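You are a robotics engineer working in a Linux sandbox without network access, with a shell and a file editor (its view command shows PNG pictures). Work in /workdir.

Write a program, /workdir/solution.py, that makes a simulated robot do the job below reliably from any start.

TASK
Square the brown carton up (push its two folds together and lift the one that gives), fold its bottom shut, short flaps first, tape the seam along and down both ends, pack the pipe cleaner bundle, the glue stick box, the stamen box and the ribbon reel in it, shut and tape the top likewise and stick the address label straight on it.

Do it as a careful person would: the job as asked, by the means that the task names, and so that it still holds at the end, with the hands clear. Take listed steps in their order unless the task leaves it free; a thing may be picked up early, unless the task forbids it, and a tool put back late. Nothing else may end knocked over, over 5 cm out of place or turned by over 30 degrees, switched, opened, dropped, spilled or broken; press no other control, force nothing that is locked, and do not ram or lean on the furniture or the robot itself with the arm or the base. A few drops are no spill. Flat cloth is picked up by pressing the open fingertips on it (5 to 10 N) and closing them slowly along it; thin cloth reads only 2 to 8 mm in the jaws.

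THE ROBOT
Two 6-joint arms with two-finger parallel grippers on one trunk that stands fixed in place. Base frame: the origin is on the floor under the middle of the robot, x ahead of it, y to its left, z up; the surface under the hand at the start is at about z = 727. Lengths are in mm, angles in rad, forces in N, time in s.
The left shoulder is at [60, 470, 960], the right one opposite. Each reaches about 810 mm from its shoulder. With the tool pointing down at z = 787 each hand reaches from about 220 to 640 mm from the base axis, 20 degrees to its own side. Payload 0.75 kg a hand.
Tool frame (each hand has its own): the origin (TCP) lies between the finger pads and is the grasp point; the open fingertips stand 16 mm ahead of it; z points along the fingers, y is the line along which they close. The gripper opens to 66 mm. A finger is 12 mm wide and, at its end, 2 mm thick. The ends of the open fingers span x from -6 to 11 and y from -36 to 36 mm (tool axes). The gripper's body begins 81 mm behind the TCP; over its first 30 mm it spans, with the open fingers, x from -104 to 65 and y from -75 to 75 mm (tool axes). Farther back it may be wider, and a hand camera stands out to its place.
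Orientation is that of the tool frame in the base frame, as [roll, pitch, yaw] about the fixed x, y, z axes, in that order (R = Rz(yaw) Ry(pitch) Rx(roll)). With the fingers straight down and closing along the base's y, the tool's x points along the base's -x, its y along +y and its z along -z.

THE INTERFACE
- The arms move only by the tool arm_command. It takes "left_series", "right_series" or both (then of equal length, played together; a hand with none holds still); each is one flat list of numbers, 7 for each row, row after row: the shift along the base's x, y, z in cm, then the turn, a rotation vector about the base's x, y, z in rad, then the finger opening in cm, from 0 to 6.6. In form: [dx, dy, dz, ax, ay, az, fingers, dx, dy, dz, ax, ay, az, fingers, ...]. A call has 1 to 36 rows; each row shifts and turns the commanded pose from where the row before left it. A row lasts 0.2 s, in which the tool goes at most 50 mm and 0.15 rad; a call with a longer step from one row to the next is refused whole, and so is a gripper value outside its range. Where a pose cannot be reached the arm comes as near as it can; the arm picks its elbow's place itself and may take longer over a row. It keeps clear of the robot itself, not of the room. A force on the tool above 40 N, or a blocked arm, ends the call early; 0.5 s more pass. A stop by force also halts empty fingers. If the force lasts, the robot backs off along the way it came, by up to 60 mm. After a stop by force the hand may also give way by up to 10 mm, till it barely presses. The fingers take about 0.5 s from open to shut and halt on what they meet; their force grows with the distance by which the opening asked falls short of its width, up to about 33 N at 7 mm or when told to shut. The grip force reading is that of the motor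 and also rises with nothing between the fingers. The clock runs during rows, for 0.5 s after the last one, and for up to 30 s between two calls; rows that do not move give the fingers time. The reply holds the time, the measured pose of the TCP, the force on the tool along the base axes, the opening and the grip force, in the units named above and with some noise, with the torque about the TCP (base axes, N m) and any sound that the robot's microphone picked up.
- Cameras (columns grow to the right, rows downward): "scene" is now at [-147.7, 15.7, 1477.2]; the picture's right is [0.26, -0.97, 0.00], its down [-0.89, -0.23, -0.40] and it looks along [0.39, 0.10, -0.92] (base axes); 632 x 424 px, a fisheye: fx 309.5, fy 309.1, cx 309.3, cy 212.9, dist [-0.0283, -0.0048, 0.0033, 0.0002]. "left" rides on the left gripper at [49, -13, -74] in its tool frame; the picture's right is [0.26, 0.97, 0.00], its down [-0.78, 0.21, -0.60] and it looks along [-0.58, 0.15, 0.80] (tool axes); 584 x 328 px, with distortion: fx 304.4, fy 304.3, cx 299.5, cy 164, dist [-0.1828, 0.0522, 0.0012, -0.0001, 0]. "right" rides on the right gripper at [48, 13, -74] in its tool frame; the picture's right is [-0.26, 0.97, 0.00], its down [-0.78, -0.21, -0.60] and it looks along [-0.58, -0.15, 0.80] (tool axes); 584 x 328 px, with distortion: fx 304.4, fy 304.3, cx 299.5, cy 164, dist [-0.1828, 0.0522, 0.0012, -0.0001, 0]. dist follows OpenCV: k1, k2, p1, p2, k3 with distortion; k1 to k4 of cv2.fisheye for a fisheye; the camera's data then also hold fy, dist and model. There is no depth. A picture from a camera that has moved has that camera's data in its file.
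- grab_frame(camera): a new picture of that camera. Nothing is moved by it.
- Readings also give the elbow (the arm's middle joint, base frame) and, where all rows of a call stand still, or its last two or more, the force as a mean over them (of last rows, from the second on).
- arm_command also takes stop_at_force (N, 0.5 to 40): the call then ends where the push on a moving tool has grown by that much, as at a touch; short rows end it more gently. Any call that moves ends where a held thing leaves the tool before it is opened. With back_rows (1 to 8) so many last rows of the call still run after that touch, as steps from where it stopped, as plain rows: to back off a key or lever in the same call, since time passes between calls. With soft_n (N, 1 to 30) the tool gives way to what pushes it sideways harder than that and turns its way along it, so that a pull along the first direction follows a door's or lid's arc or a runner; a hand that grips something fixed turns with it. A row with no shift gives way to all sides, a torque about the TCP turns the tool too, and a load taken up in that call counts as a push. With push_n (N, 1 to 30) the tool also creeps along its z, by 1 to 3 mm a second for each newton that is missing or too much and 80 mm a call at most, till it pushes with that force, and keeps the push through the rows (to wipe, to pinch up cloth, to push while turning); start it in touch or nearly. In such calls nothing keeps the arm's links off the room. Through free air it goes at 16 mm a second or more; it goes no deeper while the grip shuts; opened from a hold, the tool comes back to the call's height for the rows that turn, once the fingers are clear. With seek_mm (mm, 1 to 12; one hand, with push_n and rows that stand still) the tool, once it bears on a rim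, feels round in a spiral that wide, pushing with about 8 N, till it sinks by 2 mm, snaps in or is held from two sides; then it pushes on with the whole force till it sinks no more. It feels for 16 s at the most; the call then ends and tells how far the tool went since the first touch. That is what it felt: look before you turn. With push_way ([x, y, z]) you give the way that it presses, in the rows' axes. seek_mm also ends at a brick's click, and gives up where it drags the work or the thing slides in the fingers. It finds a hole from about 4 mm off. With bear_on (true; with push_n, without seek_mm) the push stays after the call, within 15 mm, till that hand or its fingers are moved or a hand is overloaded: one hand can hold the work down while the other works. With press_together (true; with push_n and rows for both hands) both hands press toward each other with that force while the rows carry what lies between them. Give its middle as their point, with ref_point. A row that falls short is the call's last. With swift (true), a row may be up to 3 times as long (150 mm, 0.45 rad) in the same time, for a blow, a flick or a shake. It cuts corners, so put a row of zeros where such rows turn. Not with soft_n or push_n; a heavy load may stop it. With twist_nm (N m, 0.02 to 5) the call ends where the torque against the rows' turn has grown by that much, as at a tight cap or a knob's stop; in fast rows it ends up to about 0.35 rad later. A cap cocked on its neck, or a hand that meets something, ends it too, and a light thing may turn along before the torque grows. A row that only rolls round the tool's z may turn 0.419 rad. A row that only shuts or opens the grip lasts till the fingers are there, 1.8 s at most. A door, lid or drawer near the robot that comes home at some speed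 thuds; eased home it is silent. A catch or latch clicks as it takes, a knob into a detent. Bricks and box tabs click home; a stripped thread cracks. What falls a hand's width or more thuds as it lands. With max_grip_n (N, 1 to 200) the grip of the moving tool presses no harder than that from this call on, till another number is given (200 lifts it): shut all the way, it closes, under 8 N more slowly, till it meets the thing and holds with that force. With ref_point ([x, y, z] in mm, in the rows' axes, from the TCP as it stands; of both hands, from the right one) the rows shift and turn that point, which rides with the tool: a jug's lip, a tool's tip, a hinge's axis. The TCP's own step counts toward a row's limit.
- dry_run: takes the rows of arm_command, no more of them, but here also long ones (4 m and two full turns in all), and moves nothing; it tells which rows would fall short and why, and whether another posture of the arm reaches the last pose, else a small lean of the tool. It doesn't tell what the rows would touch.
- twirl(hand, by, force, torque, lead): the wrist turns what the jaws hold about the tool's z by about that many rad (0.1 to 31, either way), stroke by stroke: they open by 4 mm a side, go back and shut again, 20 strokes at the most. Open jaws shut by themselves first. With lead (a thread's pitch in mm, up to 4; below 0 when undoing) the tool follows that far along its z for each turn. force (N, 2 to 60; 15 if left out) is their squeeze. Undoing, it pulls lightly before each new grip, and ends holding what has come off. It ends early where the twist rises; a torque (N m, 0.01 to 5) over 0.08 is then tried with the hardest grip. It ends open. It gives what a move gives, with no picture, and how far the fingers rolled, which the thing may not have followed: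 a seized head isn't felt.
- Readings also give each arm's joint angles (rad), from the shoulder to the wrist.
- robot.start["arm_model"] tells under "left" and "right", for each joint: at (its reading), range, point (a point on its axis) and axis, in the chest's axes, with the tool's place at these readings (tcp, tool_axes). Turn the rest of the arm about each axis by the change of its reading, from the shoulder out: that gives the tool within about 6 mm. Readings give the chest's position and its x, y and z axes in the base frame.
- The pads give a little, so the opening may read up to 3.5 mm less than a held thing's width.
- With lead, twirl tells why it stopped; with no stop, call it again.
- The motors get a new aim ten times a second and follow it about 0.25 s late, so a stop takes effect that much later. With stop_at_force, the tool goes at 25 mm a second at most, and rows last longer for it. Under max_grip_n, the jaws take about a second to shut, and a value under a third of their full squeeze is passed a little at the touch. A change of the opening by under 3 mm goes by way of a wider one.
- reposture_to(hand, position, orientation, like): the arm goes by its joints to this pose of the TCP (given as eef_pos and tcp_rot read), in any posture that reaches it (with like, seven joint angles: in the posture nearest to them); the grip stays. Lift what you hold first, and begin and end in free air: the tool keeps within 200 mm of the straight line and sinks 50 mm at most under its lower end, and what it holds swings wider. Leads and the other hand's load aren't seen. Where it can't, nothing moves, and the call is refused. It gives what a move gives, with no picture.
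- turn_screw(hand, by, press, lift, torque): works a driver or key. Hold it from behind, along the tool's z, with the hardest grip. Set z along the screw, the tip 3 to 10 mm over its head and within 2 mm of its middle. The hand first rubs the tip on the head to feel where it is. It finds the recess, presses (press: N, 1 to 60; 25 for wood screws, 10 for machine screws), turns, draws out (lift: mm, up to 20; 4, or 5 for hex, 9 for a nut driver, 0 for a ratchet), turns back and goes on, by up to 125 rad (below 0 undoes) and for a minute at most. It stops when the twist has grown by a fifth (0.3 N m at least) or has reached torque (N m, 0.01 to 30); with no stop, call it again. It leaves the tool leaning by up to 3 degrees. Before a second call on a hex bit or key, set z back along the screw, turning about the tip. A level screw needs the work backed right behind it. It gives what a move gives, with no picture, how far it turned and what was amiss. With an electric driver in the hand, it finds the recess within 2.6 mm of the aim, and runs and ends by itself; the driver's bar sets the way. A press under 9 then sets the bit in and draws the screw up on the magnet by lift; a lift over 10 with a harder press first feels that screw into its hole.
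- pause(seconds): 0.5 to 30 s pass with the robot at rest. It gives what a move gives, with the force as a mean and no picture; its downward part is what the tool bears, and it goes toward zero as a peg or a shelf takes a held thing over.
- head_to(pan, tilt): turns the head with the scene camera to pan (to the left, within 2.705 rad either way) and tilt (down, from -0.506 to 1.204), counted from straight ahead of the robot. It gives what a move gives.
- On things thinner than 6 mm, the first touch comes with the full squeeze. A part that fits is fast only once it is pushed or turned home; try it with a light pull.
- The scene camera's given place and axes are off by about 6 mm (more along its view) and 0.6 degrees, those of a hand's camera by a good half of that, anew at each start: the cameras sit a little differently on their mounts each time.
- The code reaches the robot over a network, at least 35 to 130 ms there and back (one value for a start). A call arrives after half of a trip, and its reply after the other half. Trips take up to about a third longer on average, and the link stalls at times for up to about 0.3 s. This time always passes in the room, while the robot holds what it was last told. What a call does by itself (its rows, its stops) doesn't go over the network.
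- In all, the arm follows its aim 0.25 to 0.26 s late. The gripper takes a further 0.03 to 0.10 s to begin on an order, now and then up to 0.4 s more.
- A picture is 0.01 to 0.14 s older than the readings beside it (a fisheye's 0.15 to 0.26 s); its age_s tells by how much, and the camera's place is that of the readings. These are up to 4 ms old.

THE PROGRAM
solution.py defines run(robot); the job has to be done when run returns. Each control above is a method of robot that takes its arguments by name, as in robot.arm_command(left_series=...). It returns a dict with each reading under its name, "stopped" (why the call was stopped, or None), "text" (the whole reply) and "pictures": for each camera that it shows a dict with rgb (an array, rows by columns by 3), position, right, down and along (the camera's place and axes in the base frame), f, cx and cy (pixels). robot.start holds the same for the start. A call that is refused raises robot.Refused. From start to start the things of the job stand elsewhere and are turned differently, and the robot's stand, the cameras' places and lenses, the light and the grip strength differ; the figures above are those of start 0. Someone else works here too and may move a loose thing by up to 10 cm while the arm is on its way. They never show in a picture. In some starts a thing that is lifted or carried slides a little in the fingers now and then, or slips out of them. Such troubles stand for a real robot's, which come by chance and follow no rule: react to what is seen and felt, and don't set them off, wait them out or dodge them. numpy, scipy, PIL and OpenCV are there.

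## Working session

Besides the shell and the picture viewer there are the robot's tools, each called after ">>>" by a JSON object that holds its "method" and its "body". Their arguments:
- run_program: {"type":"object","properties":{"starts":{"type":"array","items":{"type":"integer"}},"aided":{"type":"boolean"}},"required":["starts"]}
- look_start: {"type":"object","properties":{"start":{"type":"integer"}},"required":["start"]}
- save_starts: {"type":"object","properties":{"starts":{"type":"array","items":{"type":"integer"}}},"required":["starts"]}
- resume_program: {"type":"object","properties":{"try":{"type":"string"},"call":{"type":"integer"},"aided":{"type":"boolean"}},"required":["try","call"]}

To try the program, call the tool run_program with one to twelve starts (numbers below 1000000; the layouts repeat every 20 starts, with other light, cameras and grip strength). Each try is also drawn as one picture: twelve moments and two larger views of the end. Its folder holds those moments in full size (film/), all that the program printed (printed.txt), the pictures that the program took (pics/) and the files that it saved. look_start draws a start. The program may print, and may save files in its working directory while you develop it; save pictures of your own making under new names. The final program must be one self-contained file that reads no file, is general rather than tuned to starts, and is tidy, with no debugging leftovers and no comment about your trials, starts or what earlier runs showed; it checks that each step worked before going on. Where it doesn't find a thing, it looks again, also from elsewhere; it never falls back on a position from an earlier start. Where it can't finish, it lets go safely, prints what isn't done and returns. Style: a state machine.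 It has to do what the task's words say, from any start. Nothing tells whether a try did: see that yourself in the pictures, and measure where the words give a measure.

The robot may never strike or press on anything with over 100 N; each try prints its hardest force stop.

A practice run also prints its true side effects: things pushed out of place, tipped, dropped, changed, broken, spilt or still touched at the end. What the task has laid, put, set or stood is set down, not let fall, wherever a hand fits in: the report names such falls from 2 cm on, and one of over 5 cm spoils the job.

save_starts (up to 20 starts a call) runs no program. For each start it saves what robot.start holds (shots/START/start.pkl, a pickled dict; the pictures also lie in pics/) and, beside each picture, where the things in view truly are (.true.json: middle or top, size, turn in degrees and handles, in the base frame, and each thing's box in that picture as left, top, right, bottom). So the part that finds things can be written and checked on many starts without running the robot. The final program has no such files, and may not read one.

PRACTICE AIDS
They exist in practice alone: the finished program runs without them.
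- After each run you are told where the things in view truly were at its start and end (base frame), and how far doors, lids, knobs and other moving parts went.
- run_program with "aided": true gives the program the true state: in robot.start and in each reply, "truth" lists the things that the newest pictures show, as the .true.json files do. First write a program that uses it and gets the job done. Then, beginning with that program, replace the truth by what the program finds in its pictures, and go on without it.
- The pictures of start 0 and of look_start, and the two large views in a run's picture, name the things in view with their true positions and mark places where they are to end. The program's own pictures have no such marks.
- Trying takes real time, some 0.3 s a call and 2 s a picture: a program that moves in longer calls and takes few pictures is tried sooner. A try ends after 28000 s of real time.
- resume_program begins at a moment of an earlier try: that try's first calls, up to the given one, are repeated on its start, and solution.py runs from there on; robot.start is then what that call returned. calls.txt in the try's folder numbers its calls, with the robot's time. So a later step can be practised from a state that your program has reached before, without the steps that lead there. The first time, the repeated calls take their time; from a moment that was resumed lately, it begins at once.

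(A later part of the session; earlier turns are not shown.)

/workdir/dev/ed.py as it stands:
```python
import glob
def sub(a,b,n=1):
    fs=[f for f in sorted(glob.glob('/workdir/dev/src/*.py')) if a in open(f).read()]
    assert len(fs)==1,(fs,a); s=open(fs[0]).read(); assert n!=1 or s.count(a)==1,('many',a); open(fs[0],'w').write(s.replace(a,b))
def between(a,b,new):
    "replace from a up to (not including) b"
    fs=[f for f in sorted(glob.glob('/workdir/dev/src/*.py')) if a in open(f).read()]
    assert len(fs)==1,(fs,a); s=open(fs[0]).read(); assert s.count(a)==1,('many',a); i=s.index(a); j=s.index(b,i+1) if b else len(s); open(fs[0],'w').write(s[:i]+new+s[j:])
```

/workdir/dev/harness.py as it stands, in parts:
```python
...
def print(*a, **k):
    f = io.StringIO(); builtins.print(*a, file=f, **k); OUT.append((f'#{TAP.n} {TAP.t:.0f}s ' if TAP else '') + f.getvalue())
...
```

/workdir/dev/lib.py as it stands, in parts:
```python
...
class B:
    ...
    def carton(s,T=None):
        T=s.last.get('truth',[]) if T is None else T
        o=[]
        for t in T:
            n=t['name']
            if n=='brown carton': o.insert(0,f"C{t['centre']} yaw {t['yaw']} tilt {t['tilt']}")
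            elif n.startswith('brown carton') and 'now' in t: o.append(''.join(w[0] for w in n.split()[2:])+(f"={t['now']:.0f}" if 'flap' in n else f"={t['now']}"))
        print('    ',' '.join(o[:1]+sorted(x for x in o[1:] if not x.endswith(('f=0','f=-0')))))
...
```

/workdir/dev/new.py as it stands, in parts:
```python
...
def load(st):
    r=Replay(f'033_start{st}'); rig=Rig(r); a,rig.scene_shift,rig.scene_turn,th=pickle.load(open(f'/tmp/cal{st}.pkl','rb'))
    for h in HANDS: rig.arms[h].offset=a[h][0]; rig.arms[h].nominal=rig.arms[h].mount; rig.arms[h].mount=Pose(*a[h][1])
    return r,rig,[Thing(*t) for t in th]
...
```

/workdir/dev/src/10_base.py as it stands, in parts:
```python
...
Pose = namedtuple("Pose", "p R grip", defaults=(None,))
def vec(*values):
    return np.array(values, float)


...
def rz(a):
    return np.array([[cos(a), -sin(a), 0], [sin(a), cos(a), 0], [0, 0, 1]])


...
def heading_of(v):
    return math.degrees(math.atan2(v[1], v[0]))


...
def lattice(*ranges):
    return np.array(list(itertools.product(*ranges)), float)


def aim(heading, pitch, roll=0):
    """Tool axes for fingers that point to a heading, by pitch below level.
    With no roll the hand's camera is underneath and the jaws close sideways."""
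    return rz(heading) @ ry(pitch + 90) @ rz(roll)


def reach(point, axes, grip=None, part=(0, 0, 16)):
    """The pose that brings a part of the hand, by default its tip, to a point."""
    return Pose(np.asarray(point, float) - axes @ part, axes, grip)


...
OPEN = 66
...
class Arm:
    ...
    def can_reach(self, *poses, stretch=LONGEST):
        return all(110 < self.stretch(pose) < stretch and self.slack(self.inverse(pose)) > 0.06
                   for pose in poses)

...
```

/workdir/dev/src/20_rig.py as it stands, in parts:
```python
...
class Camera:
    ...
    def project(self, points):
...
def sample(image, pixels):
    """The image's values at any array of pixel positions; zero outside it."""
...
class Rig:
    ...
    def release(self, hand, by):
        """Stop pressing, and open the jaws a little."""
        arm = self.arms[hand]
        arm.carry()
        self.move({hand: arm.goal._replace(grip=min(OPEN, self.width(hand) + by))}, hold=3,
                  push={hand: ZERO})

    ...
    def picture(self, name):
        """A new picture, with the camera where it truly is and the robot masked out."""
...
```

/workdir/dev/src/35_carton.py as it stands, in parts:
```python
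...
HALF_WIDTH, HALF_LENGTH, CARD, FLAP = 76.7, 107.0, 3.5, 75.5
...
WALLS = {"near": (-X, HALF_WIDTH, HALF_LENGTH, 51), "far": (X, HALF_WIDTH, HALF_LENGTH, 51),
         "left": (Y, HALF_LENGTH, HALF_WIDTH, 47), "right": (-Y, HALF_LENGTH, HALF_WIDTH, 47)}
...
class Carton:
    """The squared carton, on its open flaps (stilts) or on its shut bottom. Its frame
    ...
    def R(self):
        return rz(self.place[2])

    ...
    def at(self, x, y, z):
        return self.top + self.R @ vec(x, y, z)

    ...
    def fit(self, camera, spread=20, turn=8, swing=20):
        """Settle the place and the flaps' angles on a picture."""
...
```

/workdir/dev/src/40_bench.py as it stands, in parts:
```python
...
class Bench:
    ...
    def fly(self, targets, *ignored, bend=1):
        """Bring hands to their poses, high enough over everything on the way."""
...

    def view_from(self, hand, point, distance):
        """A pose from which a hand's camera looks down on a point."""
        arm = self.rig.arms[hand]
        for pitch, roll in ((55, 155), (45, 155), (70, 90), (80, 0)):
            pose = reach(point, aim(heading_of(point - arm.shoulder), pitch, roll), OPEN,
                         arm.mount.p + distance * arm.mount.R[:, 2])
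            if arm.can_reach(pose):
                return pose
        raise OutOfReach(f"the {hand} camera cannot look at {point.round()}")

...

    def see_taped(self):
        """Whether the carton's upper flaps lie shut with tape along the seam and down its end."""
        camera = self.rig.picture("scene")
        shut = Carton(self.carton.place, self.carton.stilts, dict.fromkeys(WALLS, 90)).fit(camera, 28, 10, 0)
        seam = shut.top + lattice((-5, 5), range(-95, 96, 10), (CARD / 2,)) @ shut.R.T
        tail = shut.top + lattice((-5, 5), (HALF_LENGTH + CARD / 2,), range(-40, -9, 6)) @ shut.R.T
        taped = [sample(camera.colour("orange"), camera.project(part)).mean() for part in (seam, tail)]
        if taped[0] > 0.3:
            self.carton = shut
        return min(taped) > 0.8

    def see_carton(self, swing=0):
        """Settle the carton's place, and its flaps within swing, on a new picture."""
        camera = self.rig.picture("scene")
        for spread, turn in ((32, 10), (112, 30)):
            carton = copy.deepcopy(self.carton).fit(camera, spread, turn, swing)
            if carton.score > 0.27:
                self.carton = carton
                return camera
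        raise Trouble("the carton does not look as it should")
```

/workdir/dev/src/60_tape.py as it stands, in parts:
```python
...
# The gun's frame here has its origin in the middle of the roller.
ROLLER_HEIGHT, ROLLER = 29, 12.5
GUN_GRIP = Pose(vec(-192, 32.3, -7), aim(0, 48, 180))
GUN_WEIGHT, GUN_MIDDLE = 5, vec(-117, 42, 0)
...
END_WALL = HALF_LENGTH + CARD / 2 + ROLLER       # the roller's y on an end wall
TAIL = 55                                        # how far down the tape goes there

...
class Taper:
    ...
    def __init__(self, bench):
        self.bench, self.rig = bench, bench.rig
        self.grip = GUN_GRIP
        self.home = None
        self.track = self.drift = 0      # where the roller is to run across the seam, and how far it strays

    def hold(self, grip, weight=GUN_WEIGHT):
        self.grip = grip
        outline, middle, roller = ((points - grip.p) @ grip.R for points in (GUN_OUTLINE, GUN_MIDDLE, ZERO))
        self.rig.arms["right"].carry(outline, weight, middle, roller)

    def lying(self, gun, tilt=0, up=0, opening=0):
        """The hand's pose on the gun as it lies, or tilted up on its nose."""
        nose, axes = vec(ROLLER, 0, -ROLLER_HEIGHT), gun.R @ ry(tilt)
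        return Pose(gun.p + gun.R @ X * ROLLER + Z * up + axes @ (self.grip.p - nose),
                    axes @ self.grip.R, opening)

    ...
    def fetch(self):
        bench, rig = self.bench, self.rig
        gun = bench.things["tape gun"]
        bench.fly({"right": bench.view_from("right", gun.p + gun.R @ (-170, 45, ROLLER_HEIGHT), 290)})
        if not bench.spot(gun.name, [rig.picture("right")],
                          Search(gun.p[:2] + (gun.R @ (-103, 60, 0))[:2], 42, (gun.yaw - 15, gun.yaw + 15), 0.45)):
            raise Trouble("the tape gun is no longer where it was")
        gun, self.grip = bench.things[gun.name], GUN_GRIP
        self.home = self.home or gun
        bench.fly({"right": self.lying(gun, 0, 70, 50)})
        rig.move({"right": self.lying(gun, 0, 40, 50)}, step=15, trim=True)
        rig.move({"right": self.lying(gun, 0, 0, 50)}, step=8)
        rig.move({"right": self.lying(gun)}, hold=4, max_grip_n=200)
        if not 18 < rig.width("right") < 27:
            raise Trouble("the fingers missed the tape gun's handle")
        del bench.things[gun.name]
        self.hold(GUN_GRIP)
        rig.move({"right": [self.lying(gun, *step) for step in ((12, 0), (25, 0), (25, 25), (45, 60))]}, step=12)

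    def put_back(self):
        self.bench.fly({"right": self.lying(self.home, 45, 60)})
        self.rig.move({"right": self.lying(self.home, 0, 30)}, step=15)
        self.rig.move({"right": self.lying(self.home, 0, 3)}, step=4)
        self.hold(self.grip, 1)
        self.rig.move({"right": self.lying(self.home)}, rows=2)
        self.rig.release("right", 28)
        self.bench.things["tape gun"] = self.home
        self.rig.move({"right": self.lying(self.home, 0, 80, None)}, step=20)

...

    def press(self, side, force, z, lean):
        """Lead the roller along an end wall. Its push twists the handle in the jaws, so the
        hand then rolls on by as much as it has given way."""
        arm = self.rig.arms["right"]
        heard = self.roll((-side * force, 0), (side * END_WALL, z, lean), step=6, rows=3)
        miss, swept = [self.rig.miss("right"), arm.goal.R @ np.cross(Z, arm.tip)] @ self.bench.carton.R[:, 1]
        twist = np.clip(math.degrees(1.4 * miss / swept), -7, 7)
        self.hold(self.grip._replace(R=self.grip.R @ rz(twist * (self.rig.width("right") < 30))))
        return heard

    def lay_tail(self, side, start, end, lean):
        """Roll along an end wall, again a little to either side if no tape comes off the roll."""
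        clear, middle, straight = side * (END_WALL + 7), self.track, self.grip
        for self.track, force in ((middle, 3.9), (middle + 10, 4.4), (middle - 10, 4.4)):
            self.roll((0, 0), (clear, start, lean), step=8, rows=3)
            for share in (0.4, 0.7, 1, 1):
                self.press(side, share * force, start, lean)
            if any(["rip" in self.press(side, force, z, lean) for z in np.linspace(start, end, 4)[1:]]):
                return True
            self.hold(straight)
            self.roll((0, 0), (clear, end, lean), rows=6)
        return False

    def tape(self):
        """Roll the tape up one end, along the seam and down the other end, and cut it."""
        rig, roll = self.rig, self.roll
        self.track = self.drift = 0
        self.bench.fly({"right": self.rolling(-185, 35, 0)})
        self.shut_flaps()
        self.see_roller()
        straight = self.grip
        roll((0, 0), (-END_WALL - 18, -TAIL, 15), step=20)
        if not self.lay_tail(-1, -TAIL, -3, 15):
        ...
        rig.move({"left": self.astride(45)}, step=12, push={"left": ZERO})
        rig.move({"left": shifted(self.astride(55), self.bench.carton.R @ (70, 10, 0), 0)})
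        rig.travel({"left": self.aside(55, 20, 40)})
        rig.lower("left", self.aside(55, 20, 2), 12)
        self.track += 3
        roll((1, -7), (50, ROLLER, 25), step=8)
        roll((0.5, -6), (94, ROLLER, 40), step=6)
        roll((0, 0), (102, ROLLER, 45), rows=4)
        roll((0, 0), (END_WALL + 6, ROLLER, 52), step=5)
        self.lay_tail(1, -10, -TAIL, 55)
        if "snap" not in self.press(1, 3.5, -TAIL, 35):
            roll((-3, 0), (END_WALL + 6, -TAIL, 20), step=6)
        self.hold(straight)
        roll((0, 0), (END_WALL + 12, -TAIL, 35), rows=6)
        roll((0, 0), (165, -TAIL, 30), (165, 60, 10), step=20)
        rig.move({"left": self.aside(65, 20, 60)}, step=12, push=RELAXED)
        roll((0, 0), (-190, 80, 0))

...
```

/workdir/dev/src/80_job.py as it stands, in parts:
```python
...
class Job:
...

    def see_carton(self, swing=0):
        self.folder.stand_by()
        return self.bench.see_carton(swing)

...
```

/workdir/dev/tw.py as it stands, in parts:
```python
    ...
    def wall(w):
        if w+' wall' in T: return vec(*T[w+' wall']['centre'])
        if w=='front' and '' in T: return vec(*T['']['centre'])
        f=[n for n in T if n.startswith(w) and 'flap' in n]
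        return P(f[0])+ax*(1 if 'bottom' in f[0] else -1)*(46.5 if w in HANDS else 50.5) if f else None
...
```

```bash
cd /workdir/dev; python3 - <<'E'
exec(open('ed.py').read())
between("    def see_taped(self):","    def see_carton(self, swing=0):\n        \"\"\"Settle",'''    def see_taped(self):
        """Whether the carton's upper flaps lie shut, with tape along the seam and down both ends."""
        scene = self.rig.picture("scene")
        shut = Carton(self.carton.place, self.carton.stilts, dict.fromkeys(WALLS, 90)).fit(scene, 28, 10, 0)

        def covered(camera, points):
            red = [sample(camera.tint, camera.project(shut.top + (points + X * x) @ shut.R.T))[:, 0]
                   for x in (-7, 7, -47, 47)]
            return np.mean(np.minimum(*red[:2]) - np.maximum(*red[2:]) > 0.03)

        seam = covered(scene, lattice((0,), range(-95, 96, 10), (CARD / 2,)))
        if seam < 0.4:
            return False
        self.carton = shut
        tail = lattice((0,), (HALF_LENGTH + CARD / 2,), range(-38, -7, 5))
        self.fly({"right": self.view_from("right", shut.at(0, -HALF_LENGTH, -25), 240, shut.place[2] + 50, 15)})
        return min(seam, covered(scene, tail), covered(self.rig.picture("right"), tail * (1, -1, 1))) > 0.85

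''')
between("    def view_from(","            if arm.can_reach(pose):",'''    def view_from(self, hand, point, distance, heading=None, pitch=55):
        """A pose from which a hand's camera looks down on a point."""
        arm = self.rig.arms[hand]
        for pitch, roll in ((pitch, 155), (45, 155), (70, 90), (80, 0)):
            pose = reach(point, aim(heading or heading_of(point - arm.shoulder), pitch, roll), OPEN,
                         arm.mount.p + distance * arm.mount.R[:, 2])
''')
between("    def press(","    def tape(self):\n        \"\"\"Roll",'''    def press(self, side, force, z, lean):
        """Lead the roller along an end wall. Its push twists the handle in the jaws, so the hand
        then rolls on by as much as it has given way. Jaws that are prised open also let the gun swivel."""
        rig, arm = self.rig, self.rig.arms["right"]
        width = max(rig.width("right"), HANDLE + 1.3)
        heard = self.roll((-side * force, 0), (side * END_WALL, z, lean), step=6, rows=3)
        miss, swept = [rig.miss("right"), arm.goal.R @ np.cross(Z, arm.tip)] @ self.bench.carton.R[:, 1]
        if width < HANDLE + 8:
            self.hold(self.grip._replace(R=self.grip.R @ rz(np.clip(math.degrees(1.4 * miss / swept), -7, 7))))
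        self.track += 4.5 * max(0, rig.width("right") - max(width, self.widest))
        self.widest = max(self.widest, rig.width("right"))
        return heard

    def lay_tail(self, side, start, end, lean):
        """Roll along an end wall, again a little to either side if no tape comes off the roll."""
        self.roll((0, 0), (side * (END_WALL + 7), start, lean), step=8, rows=3)
        for aside, force in ((0, 3.8), (10, 4.3), (-20, 4.3)):
            self.track += aside
            for share in (0.4, 0.7, 1, 1, 1):
                self.press(side, share * force, start, lean)
            if any(["rip" in self.press(side, force, z, lean) for z in np.linspace(start, end, 4)[1:]]):
                return True
            self.press(side, 1, end, lean)
        return False

''')
sub("""        width = max(rig.width("right"), HANDLE + 1.3)
""","")
sub("if width < HANDLE + 8:","if rig.width(\"right\") < HANDLE + 8:")
sub("max(0, rig.width(\"right\") - max(width, self.widest))","max(0, rig.width(\"right\") - self.widest)")
sub("""        self.track = self.drift = 0
        self.bench.fly""","""        self.track, self.drift, self.widest = 0, 0, HANDLE + 1.3
        self.bench.fly""")
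sub("""and how far it strays
""","""and how far it strays
        self.widest = HANDLE             # how far the jaws have been prised open
""")
sub("ROLLER_HEIGHT, ROLLER = 29, 12.5","ROLLER_HEIGHT, ROLLER, HANDLE = 29, 12.5, 22")
sub("Pose(vec(-192, 32.3, -7)","Pose(vec(-186, 32.3, -7)")
sub("self.lay_tail(1, -10, -TAIL, 55)","self.lay_tail(1, -10, -TAIL, 60)")
sub("(END_WALL + 6, ROLLER, 52)","(END_WALL + 6, ROLLER, 55)")
sub("TAIL = 55  ","TAIL = 53  ")
sub("self.lying(gun, 0, 70, 50)","self.lying(gun, 0, 70, 44)");sub("self.lying(gun, 0, 40, 50)","self.lying(gun, 0, 40, 44)");sub("self.lying(gun, 0, 0, 50)","self.lying(gun, 0, 0, 44)")
sub('self.rig.release("right", 28)','self.rig.release("right", 22)')
E
python3 - <<'E'
import pickle,numpy as np
log=pickle.load(open('/workdir/runs/043_start12/log.pkl','rb'))
k=[i for i,e in enumerate(log) if e.get('stopped')]
print([(log[i]['n'],log[i]['stopped']) for i in k])
for e in log[k[-1]-3:k[-1]+5]:
    g=[t for t in e.get('truth',[]) if 'gun' in t['name']]
    print(e['n'],e.get('t'),e.get('right_eef_pos'),e.get('right_grip_width'),[(t['centre'],t['yaw'],t['tilt']) for t in g],[l for l in e.get('text','').split('\n') if 'heard' in l])
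print([l for l in log[k[-1]]['text'].split('\n')][:3])
E
./pr 043_start12 150 | grep -E "fetch_gun|== tape"; cat ../runs/043_start12/printed.txt | tail -5 | cut -c1-400
```

```text
[(170, 'stopped in row 23 (right hand): the held thing left the tool; the commanded pose is now the measured one')]
167 390.7 [260.9, -72.0, 1161.6] 22.1 [([264.0, -89.0, 1111.0], -35.0, 91)] []
168 392.3 [260.6, -72.3, 1162.8] 22.1 [([264.0, -89.0, 1112.0], -35.0, 91)] []
169 395.4 [521.4, -353.3, 1176.5] 21.8 [([526.0, -372.0, 1126.0], 86.0, 92)] []
170 400.5 [538.6, -500.3, 1030.6] 0.0 [] []
171 401.9 [538.5, -500.1, 1030.7] 0.0 [] []
172 403.5 [538.4, -500.1, 1030.9] 0.0 [] []
173 404.7 [538.3, -500.0, 1031.0] 0.0 [] []
174 406.1 [536.6, -499.7, 1027.4] 6.1 [] []
['t: 400.5', 'left_eef_pos: [390.0, -128.3, 976.8]', 'left_tcp_rot: [-2.189, -0.051, 2.957]']
#122 290s == turn_for_taping -> fetch_gun bbf=48 fbf=48 lbf=87 lw=90 rbf=87
#130 313s == fetch_gun -> tape bbf=48 fbf=48 lbf=87 lw=90 rbf=87
#170 400s == tape -> None bbf=90 fbf=90 lbf=90 lw=90 rbf=90 rw=90
#364 822s == turn_for_taping -> fetch_gun bbf=90 btf=45 fbf=90 ftf=45 lbf=90 ltf=86 lw=90 rbf=90 rtf=86 rw=90
#372 841s == fetch_gun -> None btf=45 ftf=45 ltf=86 lw=90 rbf=90 rtf=86 rw=90
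#372 841s fetch_gun: the tape gun is no longer where it was
#384 865s == fetch_gun -> None btf=45 ftf=45 ltf=86 lw=90 rbf=90 rtf=86 rw=90
#384 865s fetch_gun: the tape gun is no longer where it was
```

```bash
cd /workdir/dev; python3 - <<'E'
import pickle,numpy as np,glob
for d in sorted(glob.glob('/workdir/runs/0[2-5]*/log.pkl')):
    try: log=pickle.load(open(d,'rb'))
    except Exception: continue
    held=0;lifts=0;t=None;was=False;ev=[]
    for e in log:
        if 'right_grip_width' not in e: continue
        h=any(e[k+'_grip_width']>12 and e[k+'_gripper_force']>12 and e[k+'_grip_width']<64 for k in('left','right'))
        if was and t: held+=e['t']-t
        lifts+=h and not was; was=h; t=e['t']
        if e.get('stopped') and 'left the tool' in e['stopped']: ev.append((e.get('n'),lifts,round(held)))
    if lifts and int(d[14:17])>33: print(d[14:-8],lifts,round(held),ev,end='; ')
E
grep -h -i "side eff\|slip\|fell" ../runs/043_start12/*.txt | cut -c1-300 | head -5; ls ../runs/043_start12
```

```text
034_start0 1 10 []; 034_start1 2 16 []; 034_start6 1 9 []; 034_start7 2 16 []; 035_start0 1 10 []; 035_start7 1 9 []; 036_start0 1 2 [(36, 1, 2)]; 036_start7 1 8 []; 037_start0 1 9 []; 037_start3 1 6 []; 037_start7 1 9 []; 038_start12 6 147 []; 038_start16 3 115 []; 038_start7 1 9 []; 039_start16 1 87 []; 040_start12 5 148 []; 040_start7 1 8 []; 040_start9 3 89 []; 043_start12 8 167 [(170, 2, 100)]; 043_start16 10 263 []; 043_start3 2 144 []; 043_start7 2 10 []; 043_start9 6 414 []; 049_start3 1 81 []; 050_start3 1 85 []; 051_start3 1 113 []; calls.txt
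film
film.png
log.pkl
marks.pkl
out.txt
pics
printed.txt
solution.py
```

```bash
cd /workdir/dev; cat mock3.py; sed -n 1,135p src/30_things.py
```

```text
# kinematic mock with perfect perception: reach, joint jumps, clearances
exec(open('/workdir/dev/new.py').read())
import traceback
MATY={0:(353,-280),1:(453,-330),2:(353,-280),7:(403,-330),8:(453,-180),9:(353,-280),14:(403,-330),16:(453,-180)}
GUNX={0:531,1:618,2:529,4:578,5:529,7:598,8:609,9:509,13:617,14:604,12:669,16:609}
def world(i):
    s,T=shot(i); W={n:true_place(T,n) for n in ('flat carton','label')+ITEMN}
    if i in MATY: W['mat']=vec(*MATY[i],0)
    elif 'hamper tray' in T: W['mat']=true_place(T,'mat')
    else: m=find('mat',[Camera(s['pictures']['scene'])],(400,-230),(130,220),(0,0)).place; W['mat']=vec(round((m[0]-3)/50)*50+3,round((m[1]+30)/50)*50-30,0)
    W['tape gun']=vec(GUNX.get(i,W['mat'][0]+160),W['mat'][1]-352,10); return s,W
class Mock:
    class Refused(Exception): pass
    def __init__(s,i):
        s.start,s.W=world(i); s.st=dict(s.start,text='heard: rip, snap',stopped=None,pictures={}); s.rig=Rig(s); s.c={h:a.command for h,a in s.rig.arms.items()}; s.warn={}; s.calls=0; s.pics=0
    def low(s,k,v,lim):
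        if v<lim: k=[f.name+str(f.lineno) for f in traceback.extract_stack() if 'src/' in f.filename and 'rig' not in f.filename and f.name not in('fly','<genexpr>','roll')][-1]+':'+k; s.warn[k]=min(s.warn.get(k,1e9),round(float(v),1))
    def arm_command(s,**k):
        R={h:np.reshape(k.get(h+'_series',[]),(-1,7)) for h in HANDS}; n=max(map(len,R.values())); s.calls+=1
        for j in range(n):
            P={}
            for h,a in s.rig.arms.items():
                if len(R[h]):
                    r=R[h][j]; s.c[h]=Pose(s.c[h].p+r[:3]*10,rotmat(r[3:6])@s.c[h].R); q=a.inverse(s.c[h],a.readings); q=q-a.lead(q,0*q,ZERO)
                    s.low(h[0]+'jump',-abs(q-a.readings).max(),-.6); a.readings=q; s.st[h+'_grip_width']=r[6]*10 or 45*s.job.rig.arms[h].loaded; s.low(h[0]+'j5',abs(np.degrees(q[4])),0)
                P[h]=hand_points(a.pose()._replace(grip=s.st[h+'_grip_width']),s.job.rig.arms[h].cargo)
                if len(R[h]) and norm(s.job.rig.arms[h].push)<7:
                    B=s.job.bench; fixed=B.blocks('carton',*B.things)
                    for n,bl in [('plat',fixed[:1]),('leaf',fixed[1:])]+[(n,t.blocks()) for n,t in B.things.items() if n not in('mat','flat carton') and not(n in ITEMS and norm(t.p-a.pose().p)<60) and not(n=='tape gun' and 'gun' in s.job.state) and not(n=='label' and s.job.state=='stick_label')]:
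                        s.low(h[0]+'-'+n[:4],gap(P[h],bl),2)
            s.low('hands',np.linalg.norm(P['left'][:,None]-P['right'],axis=2).min(),0 if s.job.state=='check_tape' else 25)
        for h,a in s.job.rig.arms.items(): s.st[h+'_joint angles']=np.insert(a.inverse(a.goal,s.rig.arms[h].readings),2,0)
        s.st['t']+=.6+.2*max(map(len,R.values()))
        return dict(s.st)
    def pause(s,**k): return dict(s.st)
    head_to=pause
class FakeCam:
    def colour(s,n): return np.ones((9,9),np.float32)
    def project(s,p): return np.full(np.shape(p)[:-1]+(2,),4.)
def _pic(rig,name): rig.robot.pics+=1; return FakeCam()
Rig.picture=_pic
def _spot(b,name,cams,search=None): p=b.rig.robot.W[name]; b.things[name]=Thing(name,p,b.floor_at(p) if name in ITEMS else TABLE); return True
Bench.spot=_spot; Bench.see_carton=lambda b,*a,**k:b.rig.picture('scene'); calibrate=lambda *a:{1:999}
Bench.see_tube=Bench.see_carton; Bench.see_flat=lambda b,c:b.things["flat carton"].place
def _w(rig,h):
    w=rig.reply[h+'_grip_width']; st=rig.robot.job.state
    return w or (30 if sys._getframe(1).f_code.co_name=='pick' or st in('make_room','pack') else 21.8 if 'gun' in st or 'tape' in st else 0 if 'label' in st else 2.5)
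Rig.width=_w
_d=Folder.drag
def _drag(f,place,side,shift): _d(f,place,side,shift); m=f.rig.robot; m.W['flat carton']=dragged(place,side,shift); m.log.append(f"drag{side}{shift[:2].astype(int)}>{m.W['flat carton'].astype(int)}")
Folder.drag=_drag
_s=Handler.shift
def _shift(h,name,*a): r=_s(h,name,*a); m=h.rig.robot; m.W[name]=h.bench.things[name].place; m.log.append(f'{name[:4]}>{m.W[name].astype(int) if r else None}'); return r
Handler.shift=_shift
if os.path.exists('/workdir/dev/mock_more.py'): exec(open('/workdir/dev/mock_more.py').read())
def one(i):
    m=Mock(i); m.log=[]; m.job=job=Job(m); t0=time.time()
    try:
        for _ in range(90):
            if job.state: job.state=getattr(job,job.state)()
    except Trouble as e:
        import traceback; m.log.append(f'FAIL {job.state}: {e} '+'<'.join(f'{f.name}:{f.lineno}' for f in traceback.extract_tb(e.__traceback__)[:0:-1]))
    return ' '.join([f"{i}: t={m.st['t']:.0f} calls={m.calls} pics={m.pics} cpu={time.time()-t0:.0f}",*m.log,*(f'{k}={v}' for k,v in m.warn.items())])
if __name__=='__main__':
    import multiprocessing as mp
    for o in mp.Pool(2).imap(one,list(map(int,sys.argv[1:])) or range(20)): o=' '.join(o.split()); print(o if len(o)<620 else o[:200]+' ... '+o[-400:])

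# ----------------------------------------------------- things on the table

TABLE, MAT = 725.0, 727.0
Part = namedtuple("Part", "outline low high colours")
# period is the turn that leaves a shape the same. bulk lists the room that it takes, as
# (x, y, length, width, low, high), where that is more than its first part.
Shape = namedtuple("Shape", "parts period bulk", defaults=(None,))
Block = namedtuple("Block", "place half top bottom", defaults=(0,))


def gaps(points, blocks):
    """Each point's distance from the nearest of the blocks; below zero inside one."""
    least = np.full(len(points), math.inf)
    for place, half, top, bottom in blocks:
        local = (points - at_height(place, (top + bottom) / 2)) @ rz(place[2])
        beyond = abs(local) - (*half, (top - bottom) / 2)
        least = np.minimum(least, np.linalg.norm(np.maximum(beyond, 0), axis=1)
                           + np.minimum(beyond.max(1), 0))
    return least


def gap(points, blocks):
    return gaps(points, blocks).min()


def oblong(length, width, x=0.0, y=0.0):
    return np.array([(1, -1), (1, 1), (-1, 1), (-1, -1)]) * (length / 2, width / 2) + (x, y)


def disc(radius, x=0.0, y=0.0):
    return np.array([(x + radius * cos(a), y + radius * sin(a)) for a in range(0, 360, 12)])


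FLAT_CARTON = np.array([(126, -177.5), (126, 30), (126, 177), (-126, 177), (-126, 30), (-126, -177.5)])
# The gun's origin is its roller and its x runs from the handle to the roller.
SHAPES = {
    "mat": Shape([Part(oblong(350, 420), 0.5, 2, "slate pale")], 180),
    "flat carton": Shape([Part(FLAT_CARTON, 3.5, (15, 8, 11, 8, 15, 15), "brown orange")], 180),
    "pipe cleaner bundle": Shape([Part(oblong(137, 36), 3, 25, "lilac pink white")], 180),
    "glue stick box": Shape([Part(oblong(105, 34), 1, 18, "blue pale")], 180),
    "stamen box": Shape([Part(oblong(48, 48), 1, 28, "pink")], 90),
    "ribbon reel": Shape([Part(disc(24), 2, 26, "red pink")], 0),
    "label": Shape([Part(oblong(90, 62), 75, 75.5, "white")], 180, 
                   [(38, 0, 120, 120, -50, 76), (-33, 0, 24, 62, 62, 76)]),
    "tape gun": Shape([Part(disc(37, -103.3, 59.6), 54, 54, "blue pale slate"),
                       Part(oblong(130, 20, -228, 31.4), 14, 42, "blue pale slate")], 360,
                      [(-103, 56, 104, 114, -50, 59), (-20, 15, 66, 60, -50, 59), (-226, 32, 136, 24, -50, 47)]),
}


class Thing:
    """A shape lying on the table at place = (x, y, yaw)."""

    def __init__(self, name, place=(0, 0, 0), floor=TABLE):
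        self.name, self.shape = name, SHAPES[name]
        self.place, self.floor = vec(*place), floor
        self.score = 0.0

    @property
    def p(self):
        return at_height(self.place, self.floor)

    @property
    def yaw(self):
        return self.place[2]

    @property
    def R(self):
        return rz(self.yaw)

    @property
    def radius(self):
        return max(np.linalg.norm(part.outline, axis=1).max() for part in self.shape.parts)

    @property
    def size(self):
        part = self.shape.parts[0]
        return vec(*np.ptp(part.outline, axis=0), np.max(part.high))

    def blocks(self):
        return [Block(at_height(self.p + rz(self.yaw) @ (x, y, 0), self.yaw),
                      (length / 2, width / 2), self.floor + high, self.floor + low)
                for x, y, length, width, low, high
                in self.shape.bulk or [(0, 0, *self.size[:2], -50, self.size[2])]]

    def footprint(self, margin=0):
        points, out = self.rim(self.shape.parts[0], self.p, count=32)
        return (points + margin * out) * (1, 1, 0) + Z * self.floor

    def rim(self, part, eye, places=None, count=48):
        """Points on a part's silhouette as seen from an eye, and their outward
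        directions, for one place or an array of places."""
        places = self.place if places is None else places
        corners = part.outline @ (1, 1j)
        sides = np.roll(corners, -1) - corners
        ends = np.cumsum(abs(sides))
        along = (np.arange(count) + 0.5) / count * ends[-1]
        k = np.searchsorted(ends, along)
        turn = np.exp(1j * np.radians(places[..., 2:]))
        ways = sides[k] / abs(sides[k]) * turn
        points = ((corners[k] + sides[k]) * turn - (ends[k] - along) * ways
                  + places[..., :1] + 1j * places[..., 1:2])
        facing = ((eye[0] + 1j * eye[1] - points) / ways).imag < 0
        z = self.floor + np.where(facing, part.low, np.broadcast_to(part.high, len(sides))[k])
        return np.stack([points.real, points.imag, z], -1), np.stack([ways.imag, -ways.real, 0 * z], -1)

    def match(self, camera, places, margin):
        """Up to 1, for a silhouette that has the thing's colours just inside it and
        not just outside. What is hidden counts neither way."""
        total, chance = 0, 0 if self.radius > 200 else 0.5
        for part in self.shape.parts:
            points, out = self.rim(part, camera.p, places, 36)
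            image = np.dstack([camera.colour(part.colours), camera.clear])
            inner, outer = (sample(image, camera.project(points + k * out)) for k in (-margin, margin))
            total += (((inner - outer)[..., 0] - chance) * inner[..., 1] * outer[..., 1]).mean(-1)
        return total / len(self.shape.parts) / (1 - chance)

    def edges(self, camera, window):
        """Where the picture shows the silhouette, up to window mm from where it is
        expected: points in the thing's frame, their pixels, and normals in the picture."""
        found = []
        for part in self.shape.parts:
            points, out = self.rim(part, camera.p, count=int(30 + self.radius / 2.5))
            pixels = camera.project(points)
            normals = (camera.project(points + np.cross(Z, out)) - pixels) @ [[0, 1], [-1, 0]]
            normals /= np.linalg.norm(normals, axis=1, keepdims=True) + 1e-9
            scale = ((camera.project(points + out) - pixels) * normals).sum(1)
            normals *= np.sign(scale)[:, None]
            span = max(2.0, window * camera.focal[0] / np.linalg.norm(points - camera.p, axis=1).mean())
            steps = np.arange(-span - 3, span + 3.1, 0.5)
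            lines = pixels[:, None] + steps[:, None] * normals[:, None]
            rgb, own, clear = (sample(image, lines) for image in
                               (camera.rgb, camera.colour(part.colours), camera.clear))
            slope = np.linalg.norm(rgb[:, 8:-4] - rgb[:, 4:-8], axis=2)
```

```bash
cd /workdir; ls dev dev/src; wc -l dev/src/*
```

```text
dev:
all.py
base0.py
bld
cal1.pkl
cal1.py
cal2.py
cal3.py
cal4.py
cal5.py
calall.py
e1.py
e2.py
e3.py
ed.py
harness.py
lay.py
lib.py
mk
mock.py
mock2.py
mock3.py
mock_more.py
mont.py
new.py
ok_label.py
ok_long.py
ok_short.py
ok_square.py
ok_tape.py
ok_turn.py
plat.py
pr
raw.py
rl.py
src
st.py
t1.py
t2.py
t3.py
t4.py
t4b.py
t5.py
t6.py
tr.py
truth.py
tw.py
vis.py
x1.py
x_collect.py
x_exp.py
x_fine.py
x_job.py

dev/src:
10_base.py
20_rig.py
30_things.py
35_carton.py
40_bench.py
45_items.py
50_fold.py
60_tape.py
80_job.py
  303 dev/src/10_base.py
  219 dev/src/20_rig.py
  256 dev/src/30_things.py
  146 dev/src/35_carton.py
  169 dev/src/40_bench.py
  147 dev/src/45_items.py
  262 dev/src/50_fold.py
  245 dev/src/60_tape.py
  258 dev/src/80_job.py
 2005 total
```

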